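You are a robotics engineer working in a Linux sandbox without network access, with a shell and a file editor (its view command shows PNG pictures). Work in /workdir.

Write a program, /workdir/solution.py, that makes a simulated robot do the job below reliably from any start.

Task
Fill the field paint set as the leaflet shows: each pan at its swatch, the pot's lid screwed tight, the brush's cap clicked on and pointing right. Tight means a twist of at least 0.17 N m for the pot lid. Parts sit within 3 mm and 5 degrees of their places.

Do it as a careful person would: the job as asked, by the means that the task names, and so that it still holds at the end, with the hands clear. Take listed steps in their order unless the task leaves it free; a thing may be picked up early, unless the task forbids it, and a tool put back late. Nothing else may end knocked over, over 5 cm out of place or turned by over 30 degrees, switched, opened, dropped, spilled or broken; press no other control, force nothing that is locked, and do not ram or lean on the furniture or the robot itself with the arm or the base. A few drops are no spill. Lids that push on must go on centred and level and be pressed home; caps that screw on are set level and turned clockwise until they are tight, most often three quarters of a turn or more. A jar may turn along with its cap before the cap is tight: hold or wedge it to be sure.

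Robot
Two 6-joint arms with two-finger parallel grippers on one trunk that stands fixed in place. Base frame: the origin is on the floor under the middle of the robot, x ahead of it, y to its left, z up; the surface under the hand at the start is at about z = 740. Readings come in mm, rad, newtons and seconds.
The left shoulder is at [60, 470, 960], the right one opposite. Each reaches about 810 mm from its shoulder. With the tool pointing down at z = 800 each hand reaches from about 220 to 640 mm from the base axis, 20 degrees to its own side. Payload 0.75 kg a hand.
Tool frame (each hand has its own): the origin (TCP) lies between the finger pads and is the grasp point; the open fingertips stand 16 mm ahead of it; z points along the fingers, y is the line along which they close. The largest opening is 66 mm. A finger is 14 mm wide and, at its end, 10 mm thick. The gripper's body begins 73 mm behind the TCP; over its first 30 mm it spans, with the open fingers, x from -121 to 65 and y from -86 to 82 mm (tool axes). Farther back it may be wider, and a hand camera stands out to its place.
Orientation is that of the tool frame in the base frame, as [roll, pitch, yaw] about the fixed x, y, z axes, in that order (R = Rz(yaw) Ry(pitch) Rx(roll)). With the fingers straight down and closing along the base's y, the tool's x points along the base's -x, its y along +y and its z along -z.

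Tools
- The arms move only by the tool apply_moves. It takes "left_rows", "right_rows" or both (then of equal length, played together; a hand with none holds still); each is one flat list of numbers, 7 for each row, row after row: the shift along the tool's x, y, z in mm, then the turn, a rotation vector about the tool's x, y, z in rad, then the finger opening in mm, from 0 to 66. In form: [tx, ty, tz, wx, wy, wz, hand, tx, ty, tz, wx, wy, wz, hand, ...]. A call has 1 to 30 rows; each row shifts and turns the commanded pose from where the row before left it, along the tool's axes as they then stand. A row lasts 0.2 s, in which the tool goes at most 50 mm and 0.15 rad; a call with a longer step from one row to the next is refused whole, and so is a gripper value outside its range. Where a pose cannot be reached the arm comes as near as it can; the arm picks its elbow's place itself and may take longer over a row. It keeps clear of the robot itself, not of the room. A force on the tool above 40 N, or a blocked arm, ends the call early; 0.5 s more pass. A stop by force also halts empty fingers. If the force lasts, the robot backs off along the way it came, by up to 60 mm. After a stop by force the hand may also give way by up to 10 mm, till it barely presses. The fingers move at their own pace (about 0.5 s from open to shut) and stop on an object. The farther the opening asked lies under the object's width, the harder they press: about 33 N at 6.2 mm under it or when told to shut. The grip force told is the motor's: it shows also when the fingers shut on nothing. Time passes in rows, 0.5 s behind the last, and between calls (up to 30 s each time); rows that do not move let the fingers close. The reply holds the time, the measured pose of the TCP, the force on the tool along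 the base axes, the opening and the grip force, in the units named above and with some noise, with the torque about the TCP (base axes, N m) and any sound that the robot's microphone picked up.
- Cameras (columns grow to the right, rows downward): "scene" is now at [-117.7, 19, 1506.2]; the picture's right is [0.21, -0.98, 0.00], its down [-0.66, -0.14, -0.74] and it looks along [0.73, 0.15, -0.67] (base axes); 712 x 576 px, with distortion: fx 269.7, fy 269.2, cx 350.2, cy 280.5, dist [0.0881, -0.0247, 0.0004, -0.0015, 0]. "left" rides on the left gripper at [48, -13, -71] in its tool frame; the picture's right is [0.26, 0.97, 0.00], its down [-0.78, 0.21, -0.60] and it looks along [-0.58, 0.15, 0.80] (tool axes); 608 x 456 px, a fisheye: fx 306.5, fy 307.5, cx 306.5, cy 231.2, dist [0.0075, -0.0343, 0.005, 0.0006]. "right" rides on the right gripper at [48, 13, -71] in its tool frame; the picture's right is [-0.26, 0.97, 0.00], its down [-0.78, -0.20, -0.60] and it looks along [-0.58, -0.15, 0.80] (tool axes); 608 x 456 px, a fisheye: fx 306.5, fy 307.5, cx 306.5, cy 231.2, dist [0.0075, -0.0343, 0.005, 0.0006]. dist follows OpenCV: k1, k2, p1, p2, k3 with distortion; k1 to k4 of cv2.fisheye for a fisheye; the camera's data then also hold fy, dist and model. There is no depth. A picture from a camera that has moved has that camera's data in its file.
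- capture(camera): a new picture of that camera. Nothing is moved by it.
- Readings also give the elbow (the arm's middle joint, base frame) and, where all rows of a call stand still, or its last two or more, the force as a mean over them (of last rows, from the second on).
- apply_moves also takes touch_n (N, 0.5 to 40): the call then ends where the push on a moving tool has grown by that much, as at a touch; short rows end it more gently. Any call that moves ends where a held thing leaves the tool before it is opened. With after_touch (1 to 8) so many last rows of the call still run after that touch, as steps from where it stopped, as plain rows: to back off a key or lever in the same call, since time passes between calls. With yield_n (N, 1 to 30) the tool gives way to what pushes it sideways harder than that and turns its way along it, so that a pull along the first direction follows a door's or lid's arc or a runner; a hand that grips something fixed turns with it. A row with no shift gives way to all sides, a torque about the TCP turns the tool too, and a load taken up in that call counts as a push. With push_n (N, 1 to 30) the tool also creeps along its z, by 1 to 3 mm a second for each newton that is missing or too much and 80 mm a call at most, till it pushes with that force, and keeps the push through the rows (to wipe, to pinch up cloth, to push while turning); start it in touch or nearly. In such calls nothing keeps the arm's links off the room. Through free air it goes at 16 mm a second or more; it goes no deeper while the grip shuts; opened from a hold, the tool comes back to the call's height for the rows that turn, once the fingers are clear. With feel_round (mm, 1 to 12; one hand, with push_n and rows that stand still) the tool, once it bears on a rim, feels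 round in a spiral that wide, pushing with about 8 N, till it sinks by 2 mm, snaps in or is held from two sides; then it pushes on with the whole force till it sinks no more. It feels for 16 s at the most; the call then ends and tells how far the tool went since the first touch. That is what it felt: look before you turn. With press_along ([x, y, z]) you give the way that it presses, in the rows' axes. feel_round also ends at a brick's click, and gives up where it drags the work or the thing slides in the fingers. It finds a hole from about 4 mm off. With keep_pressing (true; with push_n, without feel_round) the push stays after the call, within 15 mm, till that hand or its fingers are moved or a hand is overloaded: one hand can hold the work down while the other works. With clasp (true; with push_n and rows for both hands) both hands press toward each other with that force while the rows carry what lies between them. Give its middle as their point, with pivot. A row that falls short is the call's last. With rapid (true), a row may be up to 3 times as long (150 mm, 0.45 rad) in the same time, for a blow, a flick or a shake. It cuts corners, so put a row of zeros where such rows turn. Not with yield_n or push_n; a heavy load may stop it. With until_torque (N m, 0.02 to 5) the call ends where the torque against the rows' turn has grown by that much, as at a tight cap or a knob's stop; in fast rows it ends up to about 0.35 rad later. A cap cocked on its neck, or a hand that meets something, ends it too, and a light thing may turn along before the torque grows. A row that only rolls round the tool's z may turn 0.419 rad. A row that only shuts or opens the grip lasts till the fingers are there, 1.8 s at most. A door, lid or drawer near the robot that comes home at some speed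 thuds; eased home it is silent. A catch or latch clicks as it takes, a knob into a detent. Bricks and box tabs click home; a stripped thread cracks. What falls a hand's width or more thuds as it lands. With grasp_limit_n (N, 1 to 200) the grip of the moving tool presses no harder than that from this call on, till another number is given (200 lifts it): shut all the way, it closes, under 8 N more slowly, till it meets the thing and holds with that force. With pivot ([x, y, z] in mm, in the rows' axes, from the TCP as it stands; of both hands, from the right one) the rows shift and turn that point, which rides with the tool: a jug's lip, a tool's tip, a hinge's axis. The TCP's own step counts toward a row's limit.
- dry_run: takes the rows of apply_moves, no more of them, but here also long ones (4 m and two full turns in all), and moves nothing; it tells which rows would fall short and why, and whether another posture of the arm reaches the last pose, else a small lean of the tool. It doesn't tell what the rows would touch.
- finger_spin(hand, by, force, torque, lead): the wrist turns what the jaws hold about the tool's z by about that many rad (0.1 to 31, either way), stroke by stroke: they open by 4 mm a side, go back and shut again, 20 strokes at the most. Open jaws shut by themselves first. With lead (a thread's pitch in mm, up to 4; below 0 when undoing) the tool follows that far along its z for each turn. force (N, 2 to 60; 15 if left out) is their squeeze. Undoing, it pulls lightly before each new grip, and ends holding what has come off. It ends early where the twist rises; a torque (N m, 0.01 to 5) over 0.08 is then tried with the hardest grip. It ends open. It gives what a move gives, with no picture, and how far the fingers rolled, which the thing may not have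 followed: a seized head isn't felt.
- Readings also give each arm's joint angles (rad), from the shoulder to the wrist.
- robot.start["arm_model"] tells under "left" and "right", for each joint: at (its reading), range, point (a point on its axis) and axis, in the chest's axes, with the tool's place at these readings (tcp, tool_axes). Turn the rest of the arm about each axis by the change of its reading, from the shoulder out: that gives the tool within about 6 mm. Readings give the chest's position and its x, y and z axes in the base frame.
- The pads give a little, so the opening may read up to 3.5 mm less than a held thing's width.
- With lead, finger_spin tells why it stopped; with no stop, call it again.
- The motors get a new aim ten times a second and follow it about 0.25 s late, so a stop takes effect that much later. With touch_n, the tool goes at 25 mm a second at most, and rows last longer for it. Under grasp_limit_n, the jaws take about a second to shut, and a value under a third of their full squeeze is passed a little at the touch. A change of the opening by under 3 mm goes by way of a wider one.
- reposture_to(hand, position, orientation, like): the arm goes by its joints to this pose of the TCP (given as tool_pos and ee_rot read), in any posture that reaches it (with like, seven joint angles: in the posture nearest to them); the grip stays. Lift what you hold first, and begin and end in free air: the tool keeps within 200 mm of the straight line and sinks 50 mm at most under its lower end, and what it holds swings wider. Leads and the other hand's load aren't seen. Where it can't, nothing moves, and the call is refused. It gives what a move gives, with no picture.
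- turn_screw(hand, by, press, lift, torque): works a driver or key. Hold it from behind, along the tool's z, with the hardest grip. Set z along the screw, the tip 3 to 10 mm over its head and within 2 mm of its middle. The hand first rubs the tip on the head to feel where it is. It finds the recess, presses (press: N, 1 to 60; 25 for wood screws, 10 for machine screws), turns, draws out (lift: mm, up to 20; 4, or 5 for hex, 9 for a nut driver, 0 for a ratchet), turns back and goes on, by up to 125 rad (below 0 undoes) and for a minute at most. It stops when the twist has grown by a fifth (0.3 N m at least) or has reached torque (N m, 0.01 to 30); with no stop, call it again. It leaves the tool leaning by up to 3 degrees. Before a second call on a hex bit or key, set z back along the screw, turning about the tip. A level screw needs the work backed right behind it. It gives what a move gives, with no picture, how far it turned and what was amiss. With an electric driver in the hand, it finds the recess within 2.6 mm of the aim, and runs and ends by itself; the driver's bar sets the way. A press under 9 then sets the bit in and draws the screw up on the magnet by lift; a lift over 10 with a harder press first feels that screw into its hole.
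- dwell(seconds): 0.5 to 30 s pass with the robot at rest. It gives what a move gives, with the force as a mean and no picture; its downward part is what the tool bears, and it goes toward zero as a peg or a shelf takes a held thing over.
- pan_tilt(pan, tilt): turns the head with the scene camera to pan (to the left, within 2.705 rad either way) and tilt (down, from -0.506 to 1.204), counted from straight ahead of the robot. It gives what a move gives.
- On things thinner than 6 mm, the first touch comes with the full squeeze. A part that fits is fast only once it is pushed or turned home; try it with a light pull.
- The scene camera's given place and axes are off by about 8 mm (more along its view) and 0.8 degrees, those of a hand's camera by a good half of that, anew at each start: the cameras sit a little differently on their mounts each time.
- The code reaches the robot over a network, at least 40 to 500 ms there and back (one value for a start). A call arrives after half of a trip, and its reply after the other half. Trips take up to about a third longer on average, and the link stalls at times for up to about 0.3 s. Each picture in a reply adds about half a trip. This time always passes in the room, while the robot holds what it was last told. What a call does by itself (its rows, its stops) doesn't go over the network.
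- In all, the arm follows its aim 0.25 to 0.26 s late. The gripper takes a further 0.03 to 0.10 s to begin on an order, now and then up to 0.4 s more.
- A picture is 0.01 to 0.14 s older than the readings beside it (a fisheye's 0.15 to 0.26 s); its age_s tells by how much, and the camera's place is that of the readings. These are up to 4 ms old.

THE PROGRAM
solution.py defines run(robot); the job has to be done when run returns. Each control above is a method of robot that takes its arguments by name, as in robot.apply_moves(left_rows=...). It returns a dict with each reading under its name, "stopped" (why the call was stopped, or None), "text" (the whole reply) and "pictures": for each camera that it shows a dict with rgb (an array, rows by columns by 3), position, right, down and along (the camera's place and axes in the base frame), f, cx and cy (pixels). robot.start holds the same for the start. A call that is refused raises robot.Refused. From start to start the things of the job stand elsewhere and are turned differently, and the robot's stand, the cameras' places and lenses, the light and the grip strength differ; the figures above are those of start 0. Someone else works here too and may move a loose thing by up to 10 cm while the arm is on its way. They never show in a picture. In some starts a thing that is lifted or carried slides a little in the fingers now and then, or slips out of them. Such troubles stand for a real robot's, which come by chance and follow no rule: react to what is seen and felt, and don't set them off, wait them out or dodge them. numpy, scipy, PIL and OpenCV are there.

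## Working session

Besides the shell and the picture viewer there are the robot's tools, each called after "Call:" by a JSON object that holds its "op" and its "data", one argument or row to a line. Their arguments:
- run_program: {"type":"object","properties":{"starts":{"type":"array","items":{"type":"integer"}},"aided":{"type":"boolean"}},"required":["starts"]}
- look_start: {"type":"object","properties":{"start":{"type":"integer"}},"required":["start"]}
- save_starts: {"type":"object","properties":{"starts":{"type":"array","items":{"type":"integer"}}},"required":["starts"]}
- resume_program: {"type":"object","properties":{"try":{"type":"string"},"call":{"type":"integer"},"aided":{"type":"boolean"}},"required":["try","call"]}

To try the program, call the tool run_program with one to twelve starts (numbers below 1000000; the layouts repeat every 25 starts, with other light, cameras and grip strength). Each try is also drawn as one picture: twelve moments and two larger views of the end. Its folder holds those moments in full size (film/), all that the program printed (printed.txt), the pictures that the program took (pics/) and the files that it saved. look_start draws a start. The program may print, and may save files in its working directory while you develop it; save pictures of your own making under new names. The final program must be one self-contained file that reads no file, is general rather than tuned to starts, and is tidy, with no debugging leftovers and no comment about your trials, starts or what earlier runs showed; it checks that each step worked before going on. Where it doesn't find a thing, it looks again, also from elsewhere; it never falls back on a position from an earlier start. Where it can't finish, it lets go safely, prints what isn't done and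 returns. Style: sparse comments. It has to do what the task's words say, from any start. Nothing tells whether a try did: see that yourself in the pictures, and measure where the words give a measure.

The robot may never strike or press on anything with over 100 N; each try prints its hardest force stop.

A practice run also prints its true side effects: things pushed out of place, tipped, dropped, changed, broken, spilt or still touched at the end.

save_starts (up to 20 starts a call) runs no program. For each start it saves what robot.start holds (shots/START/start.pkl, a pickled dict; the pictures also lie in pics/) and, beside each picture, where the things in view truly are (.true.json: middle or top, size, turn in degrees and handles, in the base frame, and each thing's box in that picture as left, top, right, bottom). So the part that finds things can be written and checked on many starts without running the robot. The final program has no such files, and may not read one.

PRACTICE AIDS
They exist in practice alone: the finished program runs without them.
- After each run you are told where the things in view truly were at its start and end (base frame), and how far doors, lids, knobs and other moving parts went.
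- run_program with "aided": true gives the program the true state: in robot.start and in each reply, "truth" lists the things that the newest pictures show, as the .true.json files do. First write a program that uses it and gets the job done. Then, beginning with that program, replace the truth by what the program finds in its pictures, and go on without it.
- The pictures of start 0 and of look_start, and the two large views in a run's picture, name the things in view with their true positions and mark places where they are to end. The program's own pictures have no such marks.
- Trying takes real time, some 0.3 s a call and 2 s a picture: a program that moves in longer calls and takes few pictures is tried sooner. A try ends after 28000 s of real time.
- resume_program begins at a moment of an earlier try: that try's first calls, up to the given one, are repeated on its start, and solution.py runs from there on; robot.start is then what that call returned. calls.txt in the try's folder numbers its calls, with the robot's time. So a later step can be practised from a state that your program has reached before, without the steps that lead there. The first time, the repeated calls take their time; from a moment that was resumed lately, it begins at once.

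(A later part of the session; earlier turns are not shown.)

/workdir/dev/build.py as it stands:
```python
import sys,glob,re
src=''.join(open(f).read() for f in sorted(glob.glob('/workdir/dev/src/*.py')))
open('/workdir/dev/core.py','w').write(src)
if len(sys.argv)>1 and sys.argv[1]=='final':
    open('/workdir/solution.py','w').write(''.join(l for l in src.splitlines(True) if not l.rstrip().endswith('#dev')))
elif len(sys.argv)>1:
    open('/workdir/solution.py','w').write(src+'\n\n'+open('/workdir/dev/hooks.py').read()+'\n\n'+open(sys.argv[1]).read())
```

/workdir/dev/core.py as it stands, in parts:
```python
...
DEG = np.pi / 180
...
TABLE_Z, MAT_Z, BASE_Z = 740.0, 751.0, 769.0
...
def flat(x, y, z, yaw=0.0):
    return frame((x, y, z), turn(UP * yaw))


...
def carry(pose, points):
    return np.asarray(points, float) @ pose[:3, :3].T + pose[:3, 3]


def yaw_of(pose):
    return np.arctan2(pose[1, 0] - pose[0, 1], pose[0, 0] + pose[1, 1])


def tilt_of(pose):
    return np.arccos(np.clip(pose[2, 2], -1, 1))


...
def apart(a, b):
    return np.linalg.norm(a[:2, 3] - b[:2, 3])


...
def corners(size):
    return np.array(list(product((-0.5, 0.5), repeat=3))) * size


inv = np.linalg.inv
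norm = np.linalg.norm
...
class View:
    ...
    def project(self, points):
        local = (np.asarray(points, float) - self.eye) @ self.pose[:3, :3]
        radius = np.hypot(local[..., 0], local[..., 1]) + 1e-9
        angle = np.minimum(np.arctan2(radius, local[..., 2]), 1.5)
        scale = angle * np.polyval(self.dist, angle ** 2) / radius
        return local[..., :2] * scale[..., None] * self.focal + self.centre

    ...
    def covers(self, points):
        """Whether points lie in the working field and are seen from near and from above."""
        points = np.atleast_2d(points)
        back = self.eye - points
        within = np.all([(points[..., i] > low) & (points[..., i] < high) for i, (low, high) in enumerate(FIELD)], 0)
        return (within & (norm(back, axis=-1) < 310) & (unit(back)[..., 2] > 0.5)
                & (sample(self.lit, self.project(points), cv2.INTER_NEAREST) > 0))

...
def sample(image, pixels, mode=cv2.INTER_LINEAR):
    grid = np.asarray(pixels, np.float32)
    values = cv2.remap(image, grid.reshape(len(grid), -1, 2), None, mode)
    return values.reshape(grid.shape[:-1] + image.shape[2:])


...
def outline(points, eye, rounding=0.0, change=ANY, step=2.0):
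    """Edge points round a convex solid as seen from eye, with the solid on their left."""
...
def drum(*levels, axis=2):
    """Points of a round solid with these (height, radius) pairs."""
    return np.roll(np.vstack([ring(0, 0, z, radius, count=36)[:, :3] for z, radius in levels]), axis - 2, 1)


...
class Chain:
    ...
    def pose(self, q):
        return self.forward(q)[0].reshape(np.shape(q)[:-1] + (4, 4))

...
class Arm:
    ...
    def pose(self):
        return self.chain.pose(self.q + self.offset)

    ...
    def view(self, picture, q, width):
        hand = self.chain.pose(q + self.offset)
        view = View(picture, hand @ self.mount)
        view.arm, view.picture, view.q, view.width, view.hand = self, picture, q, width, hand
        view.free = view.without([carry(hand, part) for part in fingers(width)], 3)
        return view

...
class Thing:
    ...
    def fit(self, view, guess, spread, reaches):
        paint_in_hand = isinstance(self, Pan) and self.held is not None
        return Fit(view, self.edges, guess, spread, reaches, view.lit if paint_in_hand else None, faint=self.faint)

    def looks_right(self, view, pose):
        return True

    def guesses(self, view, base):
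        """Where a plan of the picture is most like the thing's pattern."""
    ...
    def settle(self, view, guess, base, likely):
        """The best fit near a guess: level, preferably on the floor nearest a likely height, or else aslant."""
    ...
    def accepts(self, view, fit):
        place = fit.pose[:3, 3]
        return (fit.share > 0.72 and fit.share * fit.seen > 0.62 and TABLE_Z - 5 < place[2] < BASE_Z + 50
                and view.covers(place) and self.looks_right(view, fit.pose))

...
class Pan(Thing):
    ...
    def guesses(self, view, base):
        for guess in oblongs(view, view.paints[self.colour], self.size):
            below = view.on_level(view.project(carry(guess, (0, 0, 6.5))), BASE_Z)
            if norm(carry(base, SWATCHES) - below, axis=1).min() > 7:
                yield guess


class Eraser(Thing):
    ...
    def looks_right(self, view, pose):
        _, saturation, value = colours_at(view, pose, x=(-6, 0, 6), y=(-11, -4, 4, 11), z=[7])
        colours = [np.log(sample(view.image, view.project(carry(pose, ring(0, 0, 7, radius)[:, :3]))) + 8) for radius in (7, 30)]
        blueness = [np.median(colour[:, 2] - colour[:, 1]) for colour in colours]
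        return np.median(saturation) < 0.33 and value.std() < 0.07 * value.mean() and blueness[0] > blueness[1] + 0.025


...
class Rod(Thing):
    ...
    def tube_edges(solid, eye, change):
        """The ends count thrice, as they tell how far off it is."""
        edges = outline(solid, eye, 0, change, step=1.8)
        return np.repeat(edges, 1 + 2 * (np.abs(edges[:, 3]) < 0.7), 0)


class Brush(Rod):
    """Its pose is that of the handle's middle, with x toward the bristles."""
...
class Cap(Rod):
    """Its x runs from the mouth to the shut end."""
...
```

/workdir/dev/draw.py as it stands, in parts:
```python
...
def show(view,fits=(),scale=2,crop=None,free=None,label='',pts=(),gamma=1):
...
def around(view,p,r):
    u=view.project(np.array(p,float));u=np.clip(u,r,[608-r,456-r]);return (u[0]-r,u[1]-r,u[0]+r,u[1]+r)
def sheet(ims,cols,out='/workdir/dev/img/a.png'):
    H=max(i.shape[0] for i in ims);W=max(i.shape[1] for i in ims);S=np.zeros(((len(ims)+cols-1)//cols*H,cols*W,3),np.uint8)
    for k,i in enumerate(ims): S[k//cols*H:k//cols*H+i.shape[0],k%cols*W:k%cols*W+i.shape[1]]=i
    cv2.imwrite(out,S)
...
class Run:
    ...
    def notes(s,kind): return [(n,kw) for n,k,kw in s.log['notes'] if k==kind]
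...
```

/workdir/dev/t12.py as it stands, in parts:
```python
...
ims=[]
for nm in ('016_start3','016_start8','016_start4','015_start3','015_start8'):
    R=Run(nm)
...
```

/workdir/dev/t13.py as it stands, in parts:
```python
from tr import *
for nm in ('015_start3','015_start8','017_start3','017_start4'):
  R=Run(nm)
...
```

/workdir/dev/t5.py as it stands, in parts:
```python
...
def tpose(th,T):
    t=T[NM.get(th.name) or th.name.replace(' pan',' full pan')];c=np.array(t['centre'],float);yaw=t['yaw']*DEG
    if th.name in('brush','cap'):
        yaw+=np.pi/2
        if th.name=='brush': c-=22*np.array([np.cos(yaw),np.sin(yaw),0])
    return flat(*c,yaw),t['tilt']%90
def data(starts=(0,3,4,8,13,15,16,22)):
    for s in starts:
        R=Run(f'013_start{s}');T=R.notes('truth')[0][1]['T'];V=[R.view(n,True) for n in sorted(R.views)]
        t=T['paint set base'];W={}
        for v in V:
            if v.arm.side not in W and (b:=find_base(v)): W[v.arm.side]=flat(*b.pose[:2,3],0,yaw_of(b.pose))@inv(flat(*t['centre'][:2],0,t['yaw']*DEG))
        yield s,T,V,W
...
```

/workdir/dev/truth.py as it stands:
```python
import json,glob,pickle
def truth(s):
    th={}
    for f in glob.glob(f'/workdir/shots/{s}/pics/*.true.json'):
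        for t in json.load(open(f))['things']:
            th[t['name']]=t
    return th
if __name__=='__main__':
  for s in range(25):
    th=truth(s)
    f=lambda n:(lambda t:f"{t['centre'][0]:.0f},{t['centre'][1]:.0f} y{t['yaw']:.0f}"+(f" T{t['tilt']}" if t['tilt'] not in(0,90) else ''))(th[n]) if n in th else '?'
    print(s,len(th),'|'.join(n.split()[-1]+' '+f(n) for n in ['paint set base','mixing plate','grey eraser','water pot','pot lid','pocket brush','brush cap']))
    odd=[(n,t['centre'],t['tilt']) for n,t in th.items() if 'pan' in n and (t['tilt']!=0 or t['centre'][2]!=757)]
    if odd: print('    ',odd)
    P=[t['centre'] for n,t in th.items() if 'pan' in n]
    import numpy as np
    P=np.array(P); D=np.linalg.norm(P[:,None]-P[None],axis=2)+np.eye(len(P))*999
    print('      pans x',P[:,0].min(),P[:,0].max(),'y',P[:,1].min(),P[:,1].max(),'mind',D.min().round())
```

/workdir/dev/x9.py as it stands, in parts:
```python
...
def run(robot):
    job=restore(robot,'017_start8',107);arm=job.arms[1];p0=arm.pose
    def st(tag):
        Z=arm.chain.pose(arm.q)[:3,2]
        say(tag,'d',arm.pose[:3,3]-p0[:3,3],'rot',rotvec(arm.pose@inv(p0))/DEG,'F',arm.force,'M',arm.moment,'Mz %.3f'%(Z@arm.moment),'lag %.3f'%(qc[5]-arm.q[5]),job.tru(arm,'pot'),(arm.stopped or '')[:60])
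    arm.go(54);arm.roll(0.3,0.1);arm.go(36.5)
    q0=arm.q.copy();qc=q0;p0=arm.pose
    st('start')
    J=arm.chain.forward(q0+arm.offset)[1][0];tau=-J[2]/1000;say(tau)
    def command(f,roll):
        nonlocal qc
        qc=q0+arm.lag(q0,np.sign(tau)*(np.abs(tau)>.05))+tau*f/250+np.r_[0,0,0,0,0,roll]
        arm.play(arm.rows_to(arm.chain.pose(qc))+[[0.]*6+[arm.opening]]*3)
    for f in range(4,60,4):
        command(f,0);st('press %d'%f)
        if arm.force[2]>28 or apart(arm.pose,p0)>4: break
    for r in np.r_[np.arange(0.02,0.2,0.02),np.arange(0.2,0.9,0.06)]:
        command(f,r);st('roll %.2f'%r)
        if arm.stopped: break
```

```bash
cd /workdir/dev && cat tr.py t5.py p1.py; python3 truth.py | grep -v "pans x" | cut -c1-200
```

```text
import sys
from draw import *
def things(r):
    T=r.get('truth') or [];T=T['things'] if isinstance(T,dict) else T
    return {t['name']:t for t in T}
if __name__=='__main__':
    R=Run(sys.argv[1]);a,b=int(sys.argv[2]),int(sys.argv[3])
    for n in range(a,b+1):
        name,kw,r,dt=R.log['calls'][n-1];T=things(r)
        side='left' if 'left_rows' in kw or kw.get('camera')=='left' or kw.get('hand')=='left' else 'right'
        s=' | '.join(f"{k.split()[0]} {np.array(t['centre'])} y{t['yaw']:.0f} t{t['tilt']}" for k,t in T.items() if any(w in k for w in sys.argv[4:]))
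        print(n,name[:5],side[0],len(kw.get(side+'_rows',[]))//7,r.get(side+'_tool_pos'),r.get(side+'_gripper_width'),r.get(side+'_ft_force'),s,r.get('stopped') or '',r.get('sound') or r.get('sounds') or '')
from draw import *
import sys,time
NM={'eraser':'grey eraser','mixing plate':'mixing plate','pot':'water pot','lid':'pot lid','brush':'pocket brush','cap':'brush cap'}
def tpose(th,T):
    t=T[NM.get(th.name) or th.name.replace(' pan',' full pan')];c=np.array(t['centre'],float);yaw=t['yaw']*DEG
    if th.name in('brush','cap'):
        yaw+=np.pi/2
        if th.name=='brush': c-=22*np.array([np.cos(yaw),np.sin(yaw),0])
    return flat(*c,yaw),t['tilt']%90
def data(starts=(0,3,4,8,13,15,16,22)):
    for s in starts:
        R=Run(f'013_start{s}');T=R.notes('truth')[0][1]['T'];V=[R.view(n,True) for n in sorted(R.views)]
        t=T['paint set base'];W={}
        for v in V:
            if v.arm.side not in W and (b:=find_base(v)): W[v.arm.side]=flat(*b.pose[:2,3],0,yaw_of(b.pose))@inv(flat(*t['centre'][:2],0,t['yaw']*DEG))
        yield s,T,V,W
if __name__=='__main__':
  TH=[eval(n+'()') if n!='Pan' else None for n in sys.argv[1].split(',')]
  if None in TH: TH=[Pan(c) for c in HUES]
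  stat={};ims=[]
  for s,T,V,W in data():
    for th in TH:
        P0,tilt=tpose(th,T);row=''
        for v in V:
            P=W[v.arm.side]@P0;t0=time.time();f=th.find(v,W[v.arm.side]@flat(*T['paint set base']['centre'][:2],BASE_Z,T['paint set base']['yaw']*DEG));stat.setdefault('T',[]).append(time.time()-t0)
            d=norm(v.eye-P[:3,3]);vis=(sample(v.free,v.project(carry(P,corners(th.size))),cv2.INTER_NEAREST)>0).all() and v.covers(P[:3,3])[0] and d<280 and (v.eye[2]-P[2,3])/d>.55
            if f is None: c='-' if vis else ' '
            else:
                e=inv(P)@f.pose;c='X' if norm(e[:3,3])>25 else 'y' if th.period and abs(wrap(yaw_of(e),th.period))>.2 else 't' if abs(tilt_of(f.pose)/DEG-tilt)>7 else 'z' if abs(f.pose[2,3]-P[2,3])>5 else 'o'
            if c in sys.argv[2]: ims.append(show(v,[f],scale=1.8,crop=around(v,(f.pose if f else P)[:3,3],60),label=f'{s} {v.call} {c} {d:.0f} '+(f'{f.share:.2f} {tilt_of(f.pose)/DEG:.0f} {f.pose[2,3]-P[2,3]:.0f}' if f else '')))
            row+=c;stat[c]=stat.get(c,0)+1
        if len(sys.argv)>4: print(f'{s:2d} {th.name:12s} |{row}| {tilt}')
  stat['T']=np.mean(stat['T']);print({k:v for k,v in stat.items() if not isinstance(v,list)})
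  if ims: sheet(ims[:18],6,'img/'+sys.argv[3]+'.png')
from t5 import *
from truth import truth
import types
def scene(s):
    R=types.SimpleNamespace(start=pickle.load(open(f'/workdir/shots/{s}/start.pkl','rb')))
    arms=[Arm(R,h) for h in('left','right')];S=Scene(arms);T=truth(s);t=T['paint set base']
    S.base=flat(*t['centre'][:2],BASE_Z,t['yaw']*DEG)
    for th in S.things: th.pose=tpose(th,T)[0]
    S.note_furniture();return S
if __name__=='__main__':
  for s in range(int(sys.argv[1]),25,2):
    S=scene(s);out='';t0=time.time()
    for th in S.things:
        for k in range(4):
            try: c,a,g,rest=S.plan(th)
            except Trouble: out+=' FAIL';break
            out+=f" {th.name[:2] if k==0 else '>'}{a.side[0].upper()}{slant(g)/DEG:.0f}:{c:.0f}"+("w" if th in S.pans and th.widths(g)<25 else "")+("s" if th.skew(g)>.1 else "")
            if rest is None: break
            th.pose=rest
        th.pose=S.base@th.seat;th.placed=True
    print(s,out,f'{time.time()-t0:.0f}s',flush=True)
0 16 base 390,81 y-94|plate 375,401 y130 T7|eraser 576,-49 y-95|pot 373,-153 y171|lid 457,-166 y62|brush 390,241 y-94|cap 389,306 y-94
1 16 base 390,-10 y-90|plate 547,215 y85|eraser 540,-267 y165|pot 319,-225 y109|lid 414,-255 y-45|brush 378,149 y-90|cap 372,214 y-90
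2 16 base 391,-69 y-92|plate 508,234 y131 T9|eraser 539,-351 y147|pot 290,-306 y116|lid 435,-241 y49|brush 384,91 y-92|cap 381,156 y-92
3 16 base 384,-23 y-92|plate 484,262 y34 T12|eraser 538,-306 y-22|pot 317,-202 y-8|lid 385,-192 y-2|brush 379,137 y-92|cap 375,202 y-92
4 16 base 349,-88 y94|plate 417,259 y145 T10|eraser 575,45 y-163|pot 350,-279 y-38|lid 451,-240 y-88|brush 362,117 y-88|cap 354,182 y-88
5 16 base 389,57 y-91|plate 471,331 y117|eraser 394,-232 y-146 T23|pot 337,-185 y163|lid 439,-131 y-105|brush 380,216 y-91|cap 375,281 y-91
6 16 base 376,-7 y-89|plate 383,315 y-58 T7|eraser 320,-279 y78|pot 344,-208 y-89|lid 429,-234 y0|brush 361,152 y-89|cap 354,217 y-89
7 16 base 371,-6 y-89|plate 538,240 y12|eraser 557,-256 y171|pot 310,-183 y129|lid 437,-253 y-133|brush 356,153 y-89|cap 349,217 y-89
8 16 base 340,-60 y-90|plate 434,242 y-170 T12|eraser 369,-349 y45 T23|pot 282,-253 y-8|lid 441,-278 y2|brush 328,99 y-90|cap 322,164 y-90
9 16 base 340,-71 y-89|plate 559,171 y-38|eraser 479,-311 y14|pot 345,-275 y45|lid 409,-270 y-89|brush 325,88 y-89|cap 318,153 y-89
10 16 base 388,-30 y-88|plate 401,262 y36 T12|eraser 533,-220 y-22|pot 375,-265 y104|lid 448,-186 y-164|brush 372,129 y-88|cap 364,194 y-88
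11 16 base 390,-10 y-90|plate 335,303 y129 T8|eraser 302,-229 y-84|pot 371,-194 y-93|lid 434,-257 y-158|brush 378,149 y-90|cap 372,214 y-90
12 16 base 340,-60 y-90|plate 557,131 y-83|eraser 464,-181 y148|pot 241,-249 y14|lid 443,-302 y-49|brush 328,99 y-90|cap 322,164 y-90
13 16 base 340,-60 y-90|plate 411,168 y-45|eraser 521,-361 y172|pot 347,-272 y81|lid 455,-286 y-106|brush 328,99 y-90|cap 322,164 y-90
14 16 base 381,-5 y-92|plate 505,265 y163|eraser 523,-225 y-77|pot 311,-223 y-2|lid 406,-248 y13|brush 375,155 y-92|cap 372,220 y-92
15 16 base 391,-34 y-94|plate 562,228 y90|eraser 438,-334 y100 T29|pot 394,-191 y-168|lid 473,-200 y82|brush 390,126 y-94|cap 389,191 y-94
16 16 base 390,-10 y-90|plate 452,261 y110|eraser 282,-223 y107 T25|pot 347,-252 y85|lid 461,-259 y118|brush 378,149 y-90|cap 372,214 y-90
17 16 base 387,-15 y-89|plate 584,262 y66|eraser 377,-216 y-161|pot 305,-197 y-159|lid 442,-261 y-159|brush 372,144 y-89|cap 365,209 y-89
18 16 base 391,-15 y-93|plate 560,282 y-54 T9|eraser 600,-227 y174|pot 363,-236 y64|lid 464,-232 y0|brush 386,145 y-93|cap 384,210 y-93
19 16 base 340,-60 y-90|plate 519,231 y-138 T11|eraser 589,-270 y-161|pot 310,-211 y177|lid 443,-280 y111|brush 328,99 y-90|cap 322,164 y-90
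20 16 base 342,22 y-89|plate 417,289 y143|eraser 419,-265 y-26 T25|pot 323,-146 y14|lid 413,-141 y-83|brush 328,181 y-89|cap 321,246 y-89
21 16 base 374,-57 y-91|plate 329,261 y-126 T7|eraser 602,-165 y165|pot 353,-275 y-170|lid 442,-302 y72|brush 364,102 y-91|cap 359,167 y-91
22 16 base 385,-24 y-90|plate 495,248 y-141|eraser 611,-301 y-43|pot 302,-225 y-71|lid 450,-224 y-90|brush 373,136 y-90|cap 367,201 y-90
23 16 base 384,-31 y-88|plate 525,158 y-179|eraser 541,-315 y48 T23|pot 294,-272 y29|lid 440,-274 y67|brush 366,127 y-88|cap 357,192 y-88
24 16 base 390,40 y-90|plate 530,223 y116|eraser 607,-160 y-14|pot 354,-186 y-156|lid 481,-192 y-176|brush 378,199 y-90|cap 372,264 y-90
```

View /workdir/start0/pics/000_scene.png

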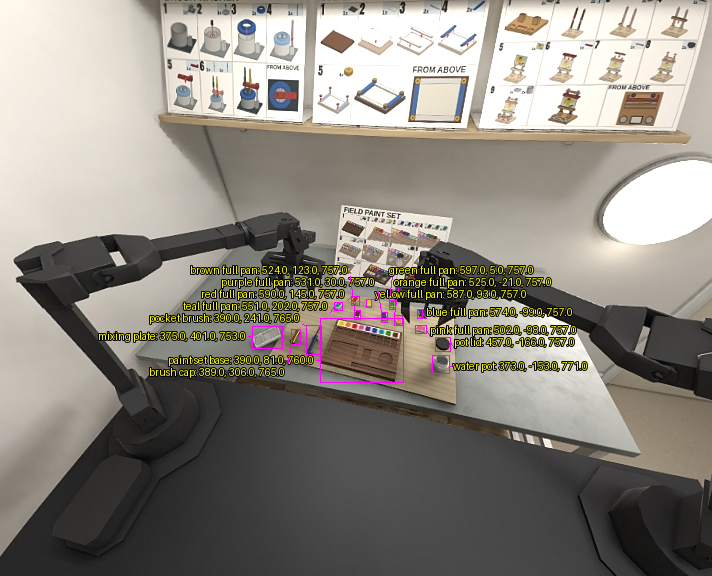

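```bash
cd /workdir/dev && export OMP_NUM_THREADS=1 OPENBLAS_NUM_THREADS=1 && python3 build.py && timeout 500 python3 t5.py Brush,Cap -X a v
```

```text
 0 brush        | -  -  - o            | 0
 0 cap          |       y  o           | 0
 3 brush        | -  y    o-           | 0
 3 cap          |       y  o           | 0
 4 brush        |oo        y           | 0
 4 cap          |          o           | 0
 8 brush        | -       -  z         | 0
 8 cap          | y        o           | 0
13 brush        |o        -o           | 0
13 cap          |          o           | 0
15 brush        |o-  o    o            | 0
15 cap          |yy  o  -  o           | 0
16 brush        | -      Xo-           | 0
16 cap          |    y  -  o           | 0
22 brush        | -       o- o         | 0
22 cap          | o     o  o           | 0
{'T': np.float64(0.4748141277920116), ' ': 304, '-': 15, 'o': 23, 'y': 8, 'z': 1, 'X': 1}
```

View /workdir/dev/img/a.png

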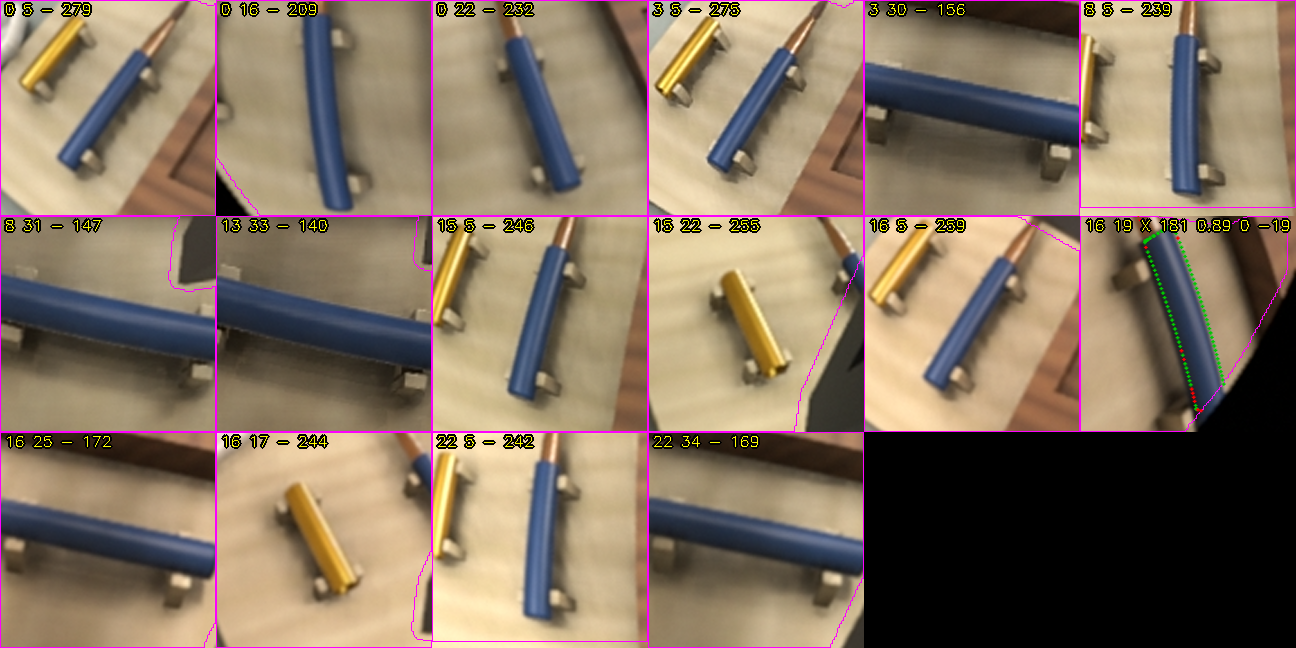

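```bash
cd /workdir/dev && export OMP_NUM_THREADS=1 OPENBLAS_NUM_THREADS=1 && cat > t14.py <<'EOF'
from t5 import *
ims=[]
for s,T,V,W in data():
  for th in (Brush(),Cap()):
    P0,_=tpose(th,T)
    for v in V:
        P=W[v.arm.side]@P0;B=W[v.arm.side]@flat(*T['paint set base']['centre'][:2],BASE_Z,T['paint set base']['yaw']*DEG)
        d=norm(v.eye-P[:3,3]);vis=(sample(v.free,v.project(carry(P,corners(th.size))),cv2.INTER_NEAREST)>0).all() and v.covers(P[:3,3])[0] and d<300
        if not vis: continue
        G=list(th.guesses(v,B));G=[g for g in G if apart(g,P)<30]
        fits=[th.settle(v,g,B,th.floors[0]) for g in G]
        f=max(fits,key=lambda f:f.quality,default=None)
        ok=f is not None and th.accepts(v,f)
        print(s,v.call,th.name,'d%.0f'%d,[(inv(P)@g)[:2,3].round() for g in G[:1]],f and ('share %.2f seen %.2f q %.2f'%(f.share,f.seen,f.quality),(inv(P)@f.pose)[:3,3].round(1),round(yaw_of(inv(P)@f.pose)/DEG),round(tilt_of(f.pose)/DEG),bool(th.looks_right(v,f.pose))),ok)
        if not ok: ims.append(show(v,[f],scale=1.5,crop=around(v,P[:3,3],85),label=f'{s} {v.call}'))
sheet(ims[:15],5)
EOF
timeout 500 python3 t14.py
```

```text
0 5 brush d279 [array([1., 4.])] ('share 0.50 seen 1.00 q 0.47', array([-0.2,  0.9, -3.4]), 2, 0, True) False
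0 16 brush d209 [array([-2.,  1.])] ('share 0.60 seen 0.86 q 0.53', array([-1.7,  0.3, -3.9]), -180, 0, True) False
0 22 brush d232 [array([-0., -1.])] ('share 0.69 seen 1.00 q 0.55', array([ 0.4, -0.7, -5. ]), 0, 1, True) False
0 31 brush d136 [array([-3., -3.])] ('share 0.79 seen 1.00 q 0.57', array([-2.6, -1.2, -1.9]), 0, 0, True) True
0 22 cap d240 [array([-2.,  1.])] ('share 0.97 seen 1.00 q 0.86', array([-2.8, -0.6, -0.6]), 180, 0, True) True
0 39 cap d138 [array([-1., -1.])] ('share 1.00 seen 1.00 q 0.88', array([-2.5, -0.4, -0.1]), 0, 0, True) True
3 5 brush d275 [array([1., 4.])] ('share 0.65 seen 1.00 q 0.58', array([ 0.6, -0.1, -2.1]), 1, 0, True) False
3 16 brush d206 [array([-1.,  3.])] ('share 0.87 seen 0.82 q 0.65', array([-1.1,  0.8, -3.5]), -180, 0, True) True
3 27 brush d128 [array([-2., -2.])] ('share 0.78 seen 1.00 q 0.62', array([-2.1, -1. , -1.6]), 0, 0, True) True
3 30 brush d156 [array([-2., -4.])] ('share 0.72 seen 1.00 q 0.57', array([-2.1, -2.9, -2.1]), 1, 0, True) False
3 22 cap d246 [array([ 2., -0.])] ('share 0.79 seen 1.00 q 0.66', array([-0.7,  1.6, -1.3]), -180, 0, True) True
3 30 cap d130 [array([-1., -1.])] ('share 0.94 seen 1.00 q 0.88', array([-0.7, -0.4,  0.8]), 0, 0, True) True
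4 5 brush d260 [array([3., 5.])] ('share 0.80 seen 1.00 q 0.65', array([ 2.4,  2.5, -3.5]), 2, 1, True) True
4 29 brush d172 [array([-1., -5.])] ('share 0.83 seen 0.85 q 0.61', array([-0.8, -3. , -2.3]), -180, 0, True) True
4 29 cap d141 [array([ 1., -1.])] ('share 0.94 seen 1.00 q 0.86', array([-0.6,  0.2,  1.2]), 0, 0, True) True
8 5 brush d239 [array([2., 4.])] ('share 0.63 seen 0.84 q 0.57', array([ 2.4,  0.8, -2.5]), 180, 0, True) False
8 31 brush d147 [array([-4., -3.])] ('share 0.71 seen 1.00 q 0.61', array([-2.9, -1.9, -2.8]), 1, 0, True) False
8 46 brush d243 [array([3., 5.])] ('share 0.81 seen 0.86 q 0.64', array([ 2.3,  2.5, -4.6]), -179, 0, True) True
8 5 cap d285 [array([ 5., 10.])] ('share 1.00 seen 1.00 q 0.88', array([-0.1,  1.3, -0.2]), 179, 0, True) True
8 39 cap d147 [array([-2., -1.])] ('share 0.97 seen 1.00 q 0.85', array([-2. ,  0.2, -1. ]), 0, 0, True) True
13 33 brush d140 [array([-2., -1.])] ('share 0.72 seen 1.00 q 0.59', array([-0.9,  0.3, -1.6]), 0, 0, True) False
13 5 cap d298 [] None False
13 40 cap d143 [array([ 1., -1.])] ('share 0.94 seen 1.00 q 0.84', array([0.7, 0.7, 0.9]), 0, 0, True) True
15 3 brush d265 [array([1., 0.])] ('share 0.74 seen 1.00 q 0.58', array([ 0.8,  1.3, -3.3]), 0, 0, True) True
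15 5 brush d246 [array([2., 4.])] ('share 0.59 seen 1.00 q 0.51', array([ 2.6,  2.3, -4.5]), 1, 1, True) False
15 16 brush d207 [array([-1.,  1.])] ('share 0.81 seen 0.82 q 0.73', array([-0.3,  2.4, -3.3]), 180, 0, True) True
15 31 brush d143 [array([-0., -3.])] ('share 0.72 seen 1.00 q 0.62', array([-0.2, -0.7, -1.1]), 0, 0, True) True
15 3 cap d291 [array([2., 1.])] ('share 0.99 seen 1.00 q 0.89', array([-0.7,  0. ,  0.1]), 179, 0, True) True
15 5 cap d293 [array([0., 8.])] ('share 0.97 seen 1.00 q 0.85', array([ 0. ,  0.9, -0.7]), 180, 0, True) True
15 22 cap d255 [array([ 2., -0.])] ('share 0.71 seen 1.00 q 0.64', array([ 1.1,  0. , -0.3]), 1, 0, True) False
15 39 cap d145 [array([ 1., -1.])] ('share 0.99 seen 1.00 q 0.86', array([0.6, 0.4, 0.7]), 0, 0, True) True
16 5 brush d259 [array([3., 5.])] ('share 0.51 seen 1.00 q 0.47', array([ 2.4,  1.3, -3.6]), -179, 1, True) False
16 22 brush d141 [array([-0., -1.])] ('share 0.87 seen 1.00 q 0.62', array([-0.1,  0.1, -1.8]), 0, 0, True) True
16 25 brush d172 [array([-0., -4.])] ('share 0.59 seen 1.00 q 0.53', array([ 0.3, -2.6, -3.6]), 1, 0, True) False
16 17 cap d244 [array([4., 1.])] ('share 0.71 seen 1.00 q 0.55', array([ 1.2,  2.6, -1.4]), -180, 0, True) False
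16 25 cap d144 [array([2., 0.])] ('share 0.92 seen 1.00 q 0.82', array([1.3, 0.3, 0.4]), 0, 0, True) True
22 5 brush d242 [array([2., 2.])] ('share 0.54 seen 0.86 q 0.51', array([ 2.3,  0.1, -3.9]), -179, 1, True) False
22 27 brush d138 [array([-1., -3.])] ('share 0.79 seen 1.00 q 0.62', array([-0.8, -1.5, -2.2]), 0, 0, True) True
22 34 brush d169 [array([-1., -4.])] ('share 0.63 seen 1.00 q 0.52', array([-0.6, -3.6, -3.3]), 0, 0, True) False
22 5 cap d288 [array([4., 7.])] ('share 0.95 seen 1.00 q 0.85', array([ 0.5, -1.6,  0. ]), -1, 0, True) True
22 22 cap d244 [array([ 3., -0.])] ('share 0.75 seen 1.00 q 0.68', array([ 1.3, -0.8, -1. ]), 0, 0, True) True
22 34 cap d138 [array([ 1., -2.])] ('share 0.95 seen 1.00 q 0.83', array([ 0.6, -0.6,  0.2]), 0, 0, True) True
```

View /workdir/dev/img/a.png

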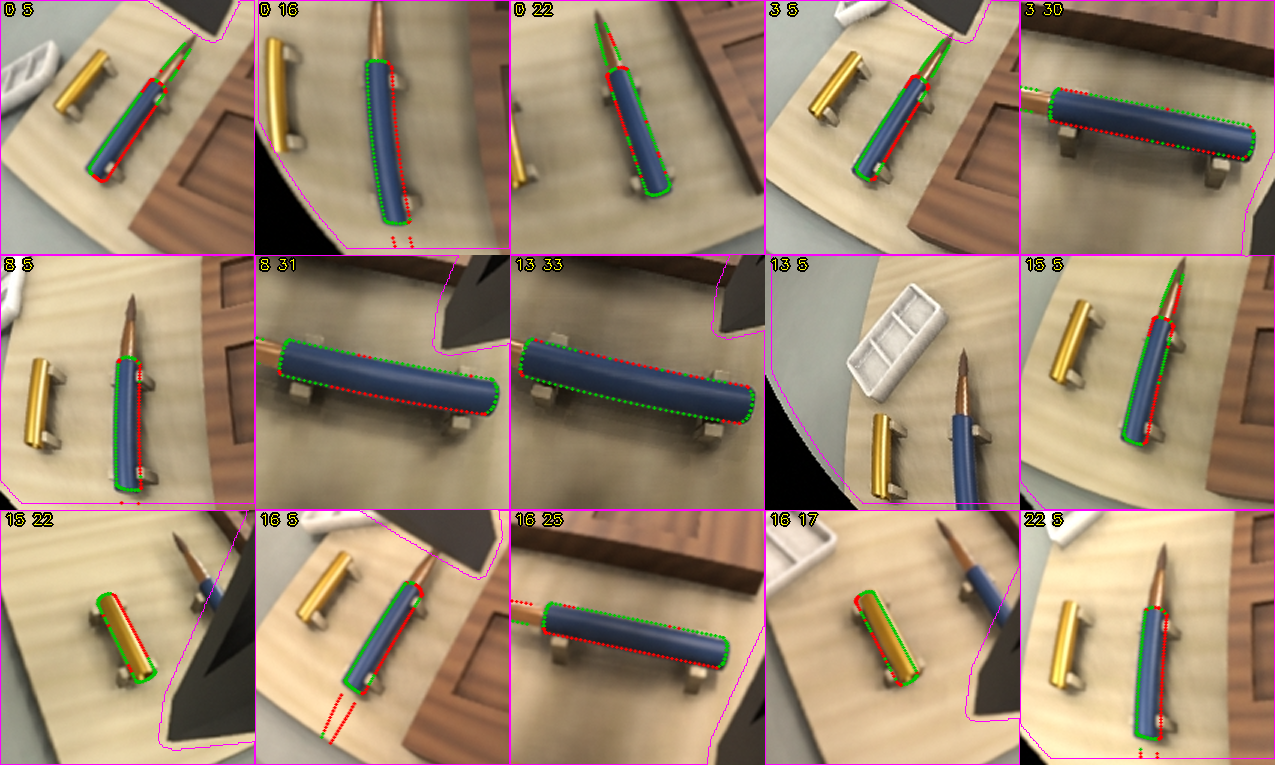

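```bash
cd /workdir/dev && export OMP_NUM_THREADS=1 OPENBLAS_NUM_THREADS=1 && cat > t15.py <<'EOF'
from t5 import *
cases={'brush':[],'cap':[]}
for s,T,V,W in data():
  for th in (Brush(),Cap()):
    P0,_=tpose(th,T)
    for v in V:
        P=W[v.arm.side]@P0
        d=norm(v.eye-P[:3,3]);vis=(sample(v.free,v.project(carry(P,corners(th.size))),cv2.INTER_NEAREST)>0).all() and v.covers(P[:3,3])[0] and d<300
        if vis: cases[th.name].append(('free' if d<175 else 'far',v,P))
for nm in ('016_start3','016_start4','016_start8','017_start3','017_start4','017_start8'):
    try: R=Run(nm)
    except Exception as e: print(nm,e);continue
    for kind in('held','sits'):
        for n,kw in R.notes(kind):
            if kw['name'] in cases and n in R.views: cases[kw['name']].append((kind,R.view(n),kw['pose']))
pickle.dump(cases,open('rodcases.pkl','wb')) if 0 else 0
def test(th,label):
    out={}
    for kind,v,P in cases[th.name]:
        f=th.fit(v,P,(5,5,1.2,0.008,0.008,0.15),(7,5,3,2,2))
        out.setdefault(kind,[]).append((f.share,f.quality,f.pose[2,3]-P[2,3]))
    print(label,' | '.join('%s n%d sh %.2f min %.2f q %.2f z %.1f'%(k,len(o),*np.mean(o,0)[:1],np.min(o,0)[0],*np.mean(o,0)[1:]) for k,o in out.items()))
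if __name__=='__main__':
  for ch in [(0.35,0,-0.65),(0.5,0,-0.5),(0.7,0,-0.3),(1,0,0),(0,0,0)]:
    for r in (5.4,5.65,5.9):
        th=Brush();th.handle=drum((-35,r-1.6),(-33.3,r),(34.4,r),(35,r-.6),axis=0)
        def edges(eye,th=th):
            head = outline(th.head, eye)
            return np.vstack([th.tube_edges(th.handle, eye, ch), head[(head[:, 0] > 42) & (head[:, 0] < 70)]])
        th.edges=edges;test(th,f'B {ch} {r}')
  for ch in [(-0.3,0,0.7),(-0.5,0,0.5),(0,0,1),(0,0,0)]:
    for r in (5.4,5.62,5.9):
        th=Cap();so=drum((-27.05,r),(25,r),(26.4,r-.7),(27.05,r-2.2),axis=0)
        th.edges=lambda eye:th.tube_edges(so,eye,ch);test(th,f'C {ch} {r}')
EOF
timeout 550 python3 t15.py
```

```text
B (0.35, 0, -0.65) 5.4 far n13 sh 0.71 min 0.60 q 0.62 z -3.3 | free n11 sh 0.68 min 0.57 q 0.55 z -1.7 | held n8 sh 0.53 min 0.39 q 0.45 z 1.3 | sits n4 sh 0.61 min 0.58 q 0.50 z 4.0
B (0.35, 0, -0.65) 5.65 far n13 sh 0.71 min 0.57 q 0.60 z -3.5 | free n11 sh 0.68 min 0.56 q 0.55 z -2.0 | held n8 sh 0.57 min 0.42 q 0.47 z 1.1 | sits n4 sh 0.69 min 0.61 q 0.58 z 2.2
B (0.35, 0, -0.65) 5.9 far n13 sh 0.66 min 0.52 q 0.56 z -3.8 | free n11 sh 0.73 min 0.57 q 0.58 z -2.2 | held n8 sh 0.62 min 0.36 q 0.51 z 0.6 | sits n4 sh 0.73 min 0.62 q 0.64 z -0.3
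B (0.5, 0, -0.5) 5.4 far n13 sh 0.94 min 0.90 q 0.84 z -1.1 | free n11 sh 0.89 min 0.79 q 0.71 z 0.5 | held n8 sh 0.76 min 0.60 q 0.59 z 1.2 | sits n4 sh 0.72 min 0.53 q 0.60 z 4.3
B (0.5, 0, -0.5) 5.65 far n13 sh 0.92 min 0.88 q 0.86 z -1.8 | free n11 sh 0.93 min 0.89 q 0.84 z 0.0 | held n8 sh 0.85 min 0.73 q 0.75 z 0.4 | sits n4 sh 0.78 min 0.72 q 0.61 z 3.2
B (0.5, 0, -0.5) 5.9 far n13 sh 0.91 min 0.87 q 0.77 z -2.6 | free n11 sh 0.90 min 0.84 q 0.75 z -0.5 | held n8 sh 0.87 min 0.64 q 0.73 z -0.7 | sits n4 sh 0.76 min 0.69 q 0.69 z -1.1
B (0.7, 0, -0.3) 5.4 far n13 sh 0.93 min 0.89 q 0.84 z 0.1 | free n11 sh 0.90 min 0.81 q 0.75 z 0.7 | held n8 sh 0.77 min 0.57 q 0.62 z 1.1 | sits n4 sh 0.66 min 0.56 q 0.55 z 4.5
B (0.7, 0, -0.3) 5.65 far n13 sh 0.92 min 0.89 q 0.88 z -0.6 | free n11 sh 0.93 min 0.90 q 0.83 z 0.1 | held n8 sh 0.82 min 0.68 q 0.72 z 0.0 | sits n4 sh 0.63 min 0.49 q 0.55 z 3.5
B (0.7, 0, -0.3) 5.9 far n13 sh 0.92 min 0.87 q 0.81 z -1.3 | free n11 sh 0.83 min 0.71 q 0.73 z -0.3 | held n8 sh 0.80 min 0.62 q 0.68 z -0.9 | sits n4 sh 0.71 min 0.58 q 0.57 z 4.9
B (1, 0, 0) 5.4 far n13 sh 0.94 min 0.89 q 0.83 z 0.4 | free n11 sh 0.89 min 0.81 q 0.76 z 0.7 | held n8 sh 0.75 min 0.56 q 0.62 z 0.9 | sits n4 sh 0.58 min 0.53 q 0.50 z 4.1
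B (1, 0, 0) 5.65 far n13 sh 0.93 min 0.89 q 0.88 z -0.3 | free n11 sh 0.93 min 0.88 q 0.81 z 0.2 | held n8 sh 0.81 min 0.66 q 0.71 z -0.1 | sits n4 sh 0.57 min 0.42 q 0.53 z 3.4
B (1, 0, 0) 5.9 far n13 sh 0.92 min 0.88 q 0.81 z -1.0 | free n11 sh 0.82 min 0.71 q 0.72 z -0.3 | held n8 sh 0.78 min 0.64 q 0.67 z -1.0 | sits n4 sh 0.69 min 0.54 q 0.57 z 4.9
B (0, 0, 0) 5.4 far n13 sh 0.92 min 0.85 q 0.81 z 0.6 | free n11 sh 0.87 min 0.77 q 0.74 z 0.8 | held n8 sh 0.71 min 0.55 q 0.60 z 1.2 | sits n4 sh 0.61 min 0.51 q 0.53 z 4.1
B (0, 0, 0) 5.65 far n13 sh 0.92 min 0.84 q 0.87 z -0.1 | free n11 sh 0.89 min 0.82 q 0.79 z 0.3 | held n8 sh 0.80 min 0.67 q 0.70 z 0.2 | sits n4 sh 0.61 min 0.51 q 0.52 z 3.8
B (0, 0, 0) 5.9 far n13 sh 0.91 min 0.86 q 0.81 z -0.8 | free n11 sh 0.88 min 0.77 q 0.77 z -0.2 | held n8 sh 0.79 min 0.65 q 0.67 z -0.7 | sits n4 sh 0.66 min 0.33 q 0.59 z 3.3
C (-0.3, 0, 0.7) 5.4 far n10 sh 0.85 min 0.63 q 0.74 z 0.2 | free n8 sh 0.92 min 0.82 q 0.81 z 0.9 | held n15 sh 0.91 min 0.78 q 0.81 z 0.5
C (-0.3, 0, 0.7) 5.62 far n10 sh 0.87 min 0.68 q 0.77 z -0.0 | free n8 sh 0.94 min 0.89 q 0.85 z 0.4 | held n15 sh 0.92 min 0.79 q 0.83 z 0.2
C (-0.3, 0, 0.7) 5.9 far n10 sh 0.89 min 0.83 q 0.75 z -0.5 | free n8 sh 0.86 min 0.77 q 0.68 z -0.2 | held n15 sh 0.84 min 0.56 q 0.78 z -0.4
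C (-0.5, 0, 0.5) 5.4 far n10 sh 0.75 min 0.47 q 0.67 z -2.1 | free n8 sh 0.94 min 0.88 q 0.76 z 0.4 | held n15 sh 0.94 min 0.77 q 0.83 z 0.6
C (-0.5, 0, 0.5) 5.62 far n10 sh 0.79 min 0.64 q 0.65 z -2.1 | free n8 sh 0.95 min 0.91 q 0.87 z -0.1 | held n15 sh 0.96 min 0.77 q 0.89 z 0.3
C (-0.5, 0, 0.5) 5.9 far n10 sh 0.72 min 0.59 q 0.60 z -2.6 | free n8 sh 0.90 min 0.83 q 0.72 z -0.7 | held n15 sh 0.96 min 0.82 q 0.87 z -0.4
C (0, 0, 1) 5.4 far n10 sh 0.82 min 0.63 q 0.71 z 0.5 | free n8 sh 0.88 min 0.81 q 0.79 z 1.1 | held n15 sh 0.87 min 0.70 q 0.77 z 0.6
C (0, 0, 1) 5.62 far n10 sh 0.78 min 0.52 q 0.67 z 0.1 | free n8 sh 0.90 min 0.81 q 0.77 z 0.6 | held n15 sh 0.87 min 0.73 q 0.77 z 0.1
C (0, 0, 1) 5.9 far n10 sh 0.78 min 0.47 q 0.66 z -0.1 | free n8 sh 0.75 min 0.63 q 0.65 z 0.1 | held n15 sh 0.80 min 0.57 q 0.74 z -0.3
C (0, 0, 0) 5.4 far n10 sh 0.77 min 0.67 q 0.68 z 0.0 | free n8 sh 0.85 min 0.72 q 0.74 z 0.7 | held n15 sh 0.79 min 0.58 q 0.72 z 0.1
C (0, 0, 0) 5.62 far n10 sh 0.84 min 0.65 q 0.74 z 0.2 | free n8 sh 0.90 min 0.80 q 0.75 z 0.3 | held n15 sh 0.82 min 0.61 q 0.76 z 0.0
C (0, 0, 0) 5.9 far n10 sh 0.82 min 0.57 q 0.75 z -0.6 | free n8 sh 0.85 min 0.77 q 0.75 z -0.2 | held n15 sh 0.84 min 0.65 q 0.79 z -0.3
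```

```bash
cd /workdir/dev && ls -la img | head -60; ls /workdir/pics /workdir/runs/00[4-9]*/ | head -80
```

```text
total 11112
drwxr-xr-x 2 agent agent    4096 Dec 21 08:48 .
drwxr-xr-x 5 agent agent    4096 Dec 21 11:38 ..
-rw-r--r-- 1 agent agent 1308405 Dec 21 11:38 a.png
-rw-r--r-- 1 agent agent 1400676 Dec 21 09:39 b.png
-rw-r--r-- 1 agent agent  509206 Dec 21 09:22 c.png
-rw-r--r-- 1 agent agent  378305 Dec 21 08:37 eraser.png
-rw-r--r-- 1 agent agent  367997 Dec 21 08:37 lid.png
-rw-r--r-- 1 agent agent  610693 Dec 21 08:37 plate.png
-rw-r--r-- 1 agent agent  441533 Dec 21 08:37 pot.png
-rw-r--r-- 1 agent agent 1725282 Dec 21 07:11 sc0.png
-rw-r--r-- 1 agent agent 1474817 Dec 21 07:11 sc1.png
-rw-r--r-- 1 agent agent 1637542 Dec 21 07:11 sc4.png
-rw-r--r-- 1 agent agent 1492787 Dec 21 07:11 sc8.png
/workdir/pics:

/workdir/runs/004_start0/:
calls.txt
film
film.png
pics
printed.txt
solution.py

/workdir/runs/005_start0/:
calls.txt
film
film.png
pics
printed.txt
solution.py

/workdir/runs/006_start1/:
calls.txt
film
film.png
log.pkl
pics
printed.txt
solution.py

/workdir/runs/006_start2/:
calls.txt
film
film.png
log.pkl
pics
printed.txt
solution.py

/workdir/runs/007_start1/:
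calls.txt
film
film.png
log.pkl
pics
printed.txt
solution.py

/workdir/runs/008_start1/:
calls.txt
film
film.png
pics
printed.txt
solution.py

/workdir/runs/009_start1/:
calls.txt
film
film.png
log.pkl
pics
printed.txt
solution.py
```

```bash
cd /workdir/runs && for r in 004_start0 005_start0; do ls $r/pics | grep png | tr '\n' ' '; echo; cat $r/calls.txt | cut -c1-100 | head -30; done; cat /workdir/dev/rect0.py | head -40
```

```text
000_left.png 000_right.png 000_scene.png 003_left.png 006_left.png 008_left.png 010_left.png 013_left.png 015_left.png 019_left.png 021_left.png 023_left.png 026_scene.png 
1 2.5 s apply_moves
2 4.5 s apply_moves
3 4.7 s capture
4 6.2 s apply_moves
5 6.3 s capture
6 7.9 s apply_moves
7 8.0 s capture
8 9.8 s apply_moves
9 10.0 s capture
10 11.8 s apply_moves
11 11.9 s capture
12 13.6 s apply_moves
13 13.8 s capture
14 15.9 s apply_moves
15 17.6 s apply_moves
16 17.8 s capture
17 19.5 s apply_moves
18 19.6 s capture
19 21.8 s apply_moves
20 21.9 s capture
21 24.1 s apply_moves
22 24.2 s capture
000_left.png 000_right.png 000_scene.png 005_left.png 007_left.png 009_left.png 012_left.png 014_left.png 016_left.png 023_right.png 025_right.png 027_right.png 029_right.png 032_right.png 034_right.png 
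1 2.5 s apply_moves
2 4.5 s apply_moves
3 6.2 s apply_moves
4 6.4 s capture
5 7.3 s apply_moves
6 7.5 s capture
7 9.5 s apply_moves
8 9.6 s capture
9 11.4 s apply_moves
10 11.6 s capture
11 13.1 s apply_moves
12 13.3 s capture
13 15.2 s apply_moves
14 15.4 s capture
15 17.9 s apply_moves
16 20.1 s apply_moves
17 22.6 s apply_moves
18 24.3 s apply_moves
19 24.4 s capture
20 25.4 s apply_moves
21 25.5 s capture
22 27.4 s apply_moves
23 27.5 s capture
24 29.3 s apply_moves
25 29.4 s capture
26 31.0 s apply_moves
27 31.1 s capture
28 33.1 s apply_moves
29 33.3 s capture
30 35.8 s apply_moves
import sys,pickle; sys.path.insert(0,'/workdir/dev')
from cam import *
from kin import *
am,log=pickle.load(open('/workdir/runs/007_start1/log.pkl','rb'))
def base2w(P,c=(390,-10,769),yaw=-90):
    return np.asarray(P,float)@Rot.from_euler('z',yaw,degrees=True).as_matrix().T+c
def rectify(c,s=3,ext=(-140,140,-110,110),w=0):
    u=np.arange(ext[0],ext[1],1/s);v=np.arange(ext[3],ext[2],-1/s)
    U,V=np.meshgrid(u,v);uv=c.proj(base2w(np.stack([U,V,U*0+w],-1))).astype(np.float32)
    return cv2.remap(c.rgb[:,:,::-1],uv[...,0],uv[...,1],cv2.INTER_CUBIC)
if __name__=='__main__':
    ims=[]
    for k in (0,4,5,14,27,32):
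        im=rectify(Cam(log[k][2]),2)
        cv2.rectangle(im,(54,50),(54+452,50+340),(0,255,0),1);cv2.putText(im,str(k),(5,20),0,0.7,(0,0,255),2);ims.append(im)
    cv2.imwrite('dev/img/a.png',np.vstack([np.hstack(ims[:3]),np.hstack(ims[3:])]))
```

```bash
cd /workdir/runs && python3 -c "
import cv2,numpy as np
F=['005_start0/pics/005_left.png','005_start0/pics/007_left.png','005_start0/pics/009_left.png','004_start0/pics/019_left.png','004_start0/pics/021_left.png','004_start0/pics/023_left.png']
I=[cv2.resize(cv2.imread(f)[::-1,::-1],None,fx=.7,fy=.7) for f in F]
cv2.imwrite('/workdir/dev/img/a.png',np.vstack([np.hstack(I[:3]),np.hstack(I[3:])]))"
```

```text
(no output)
```

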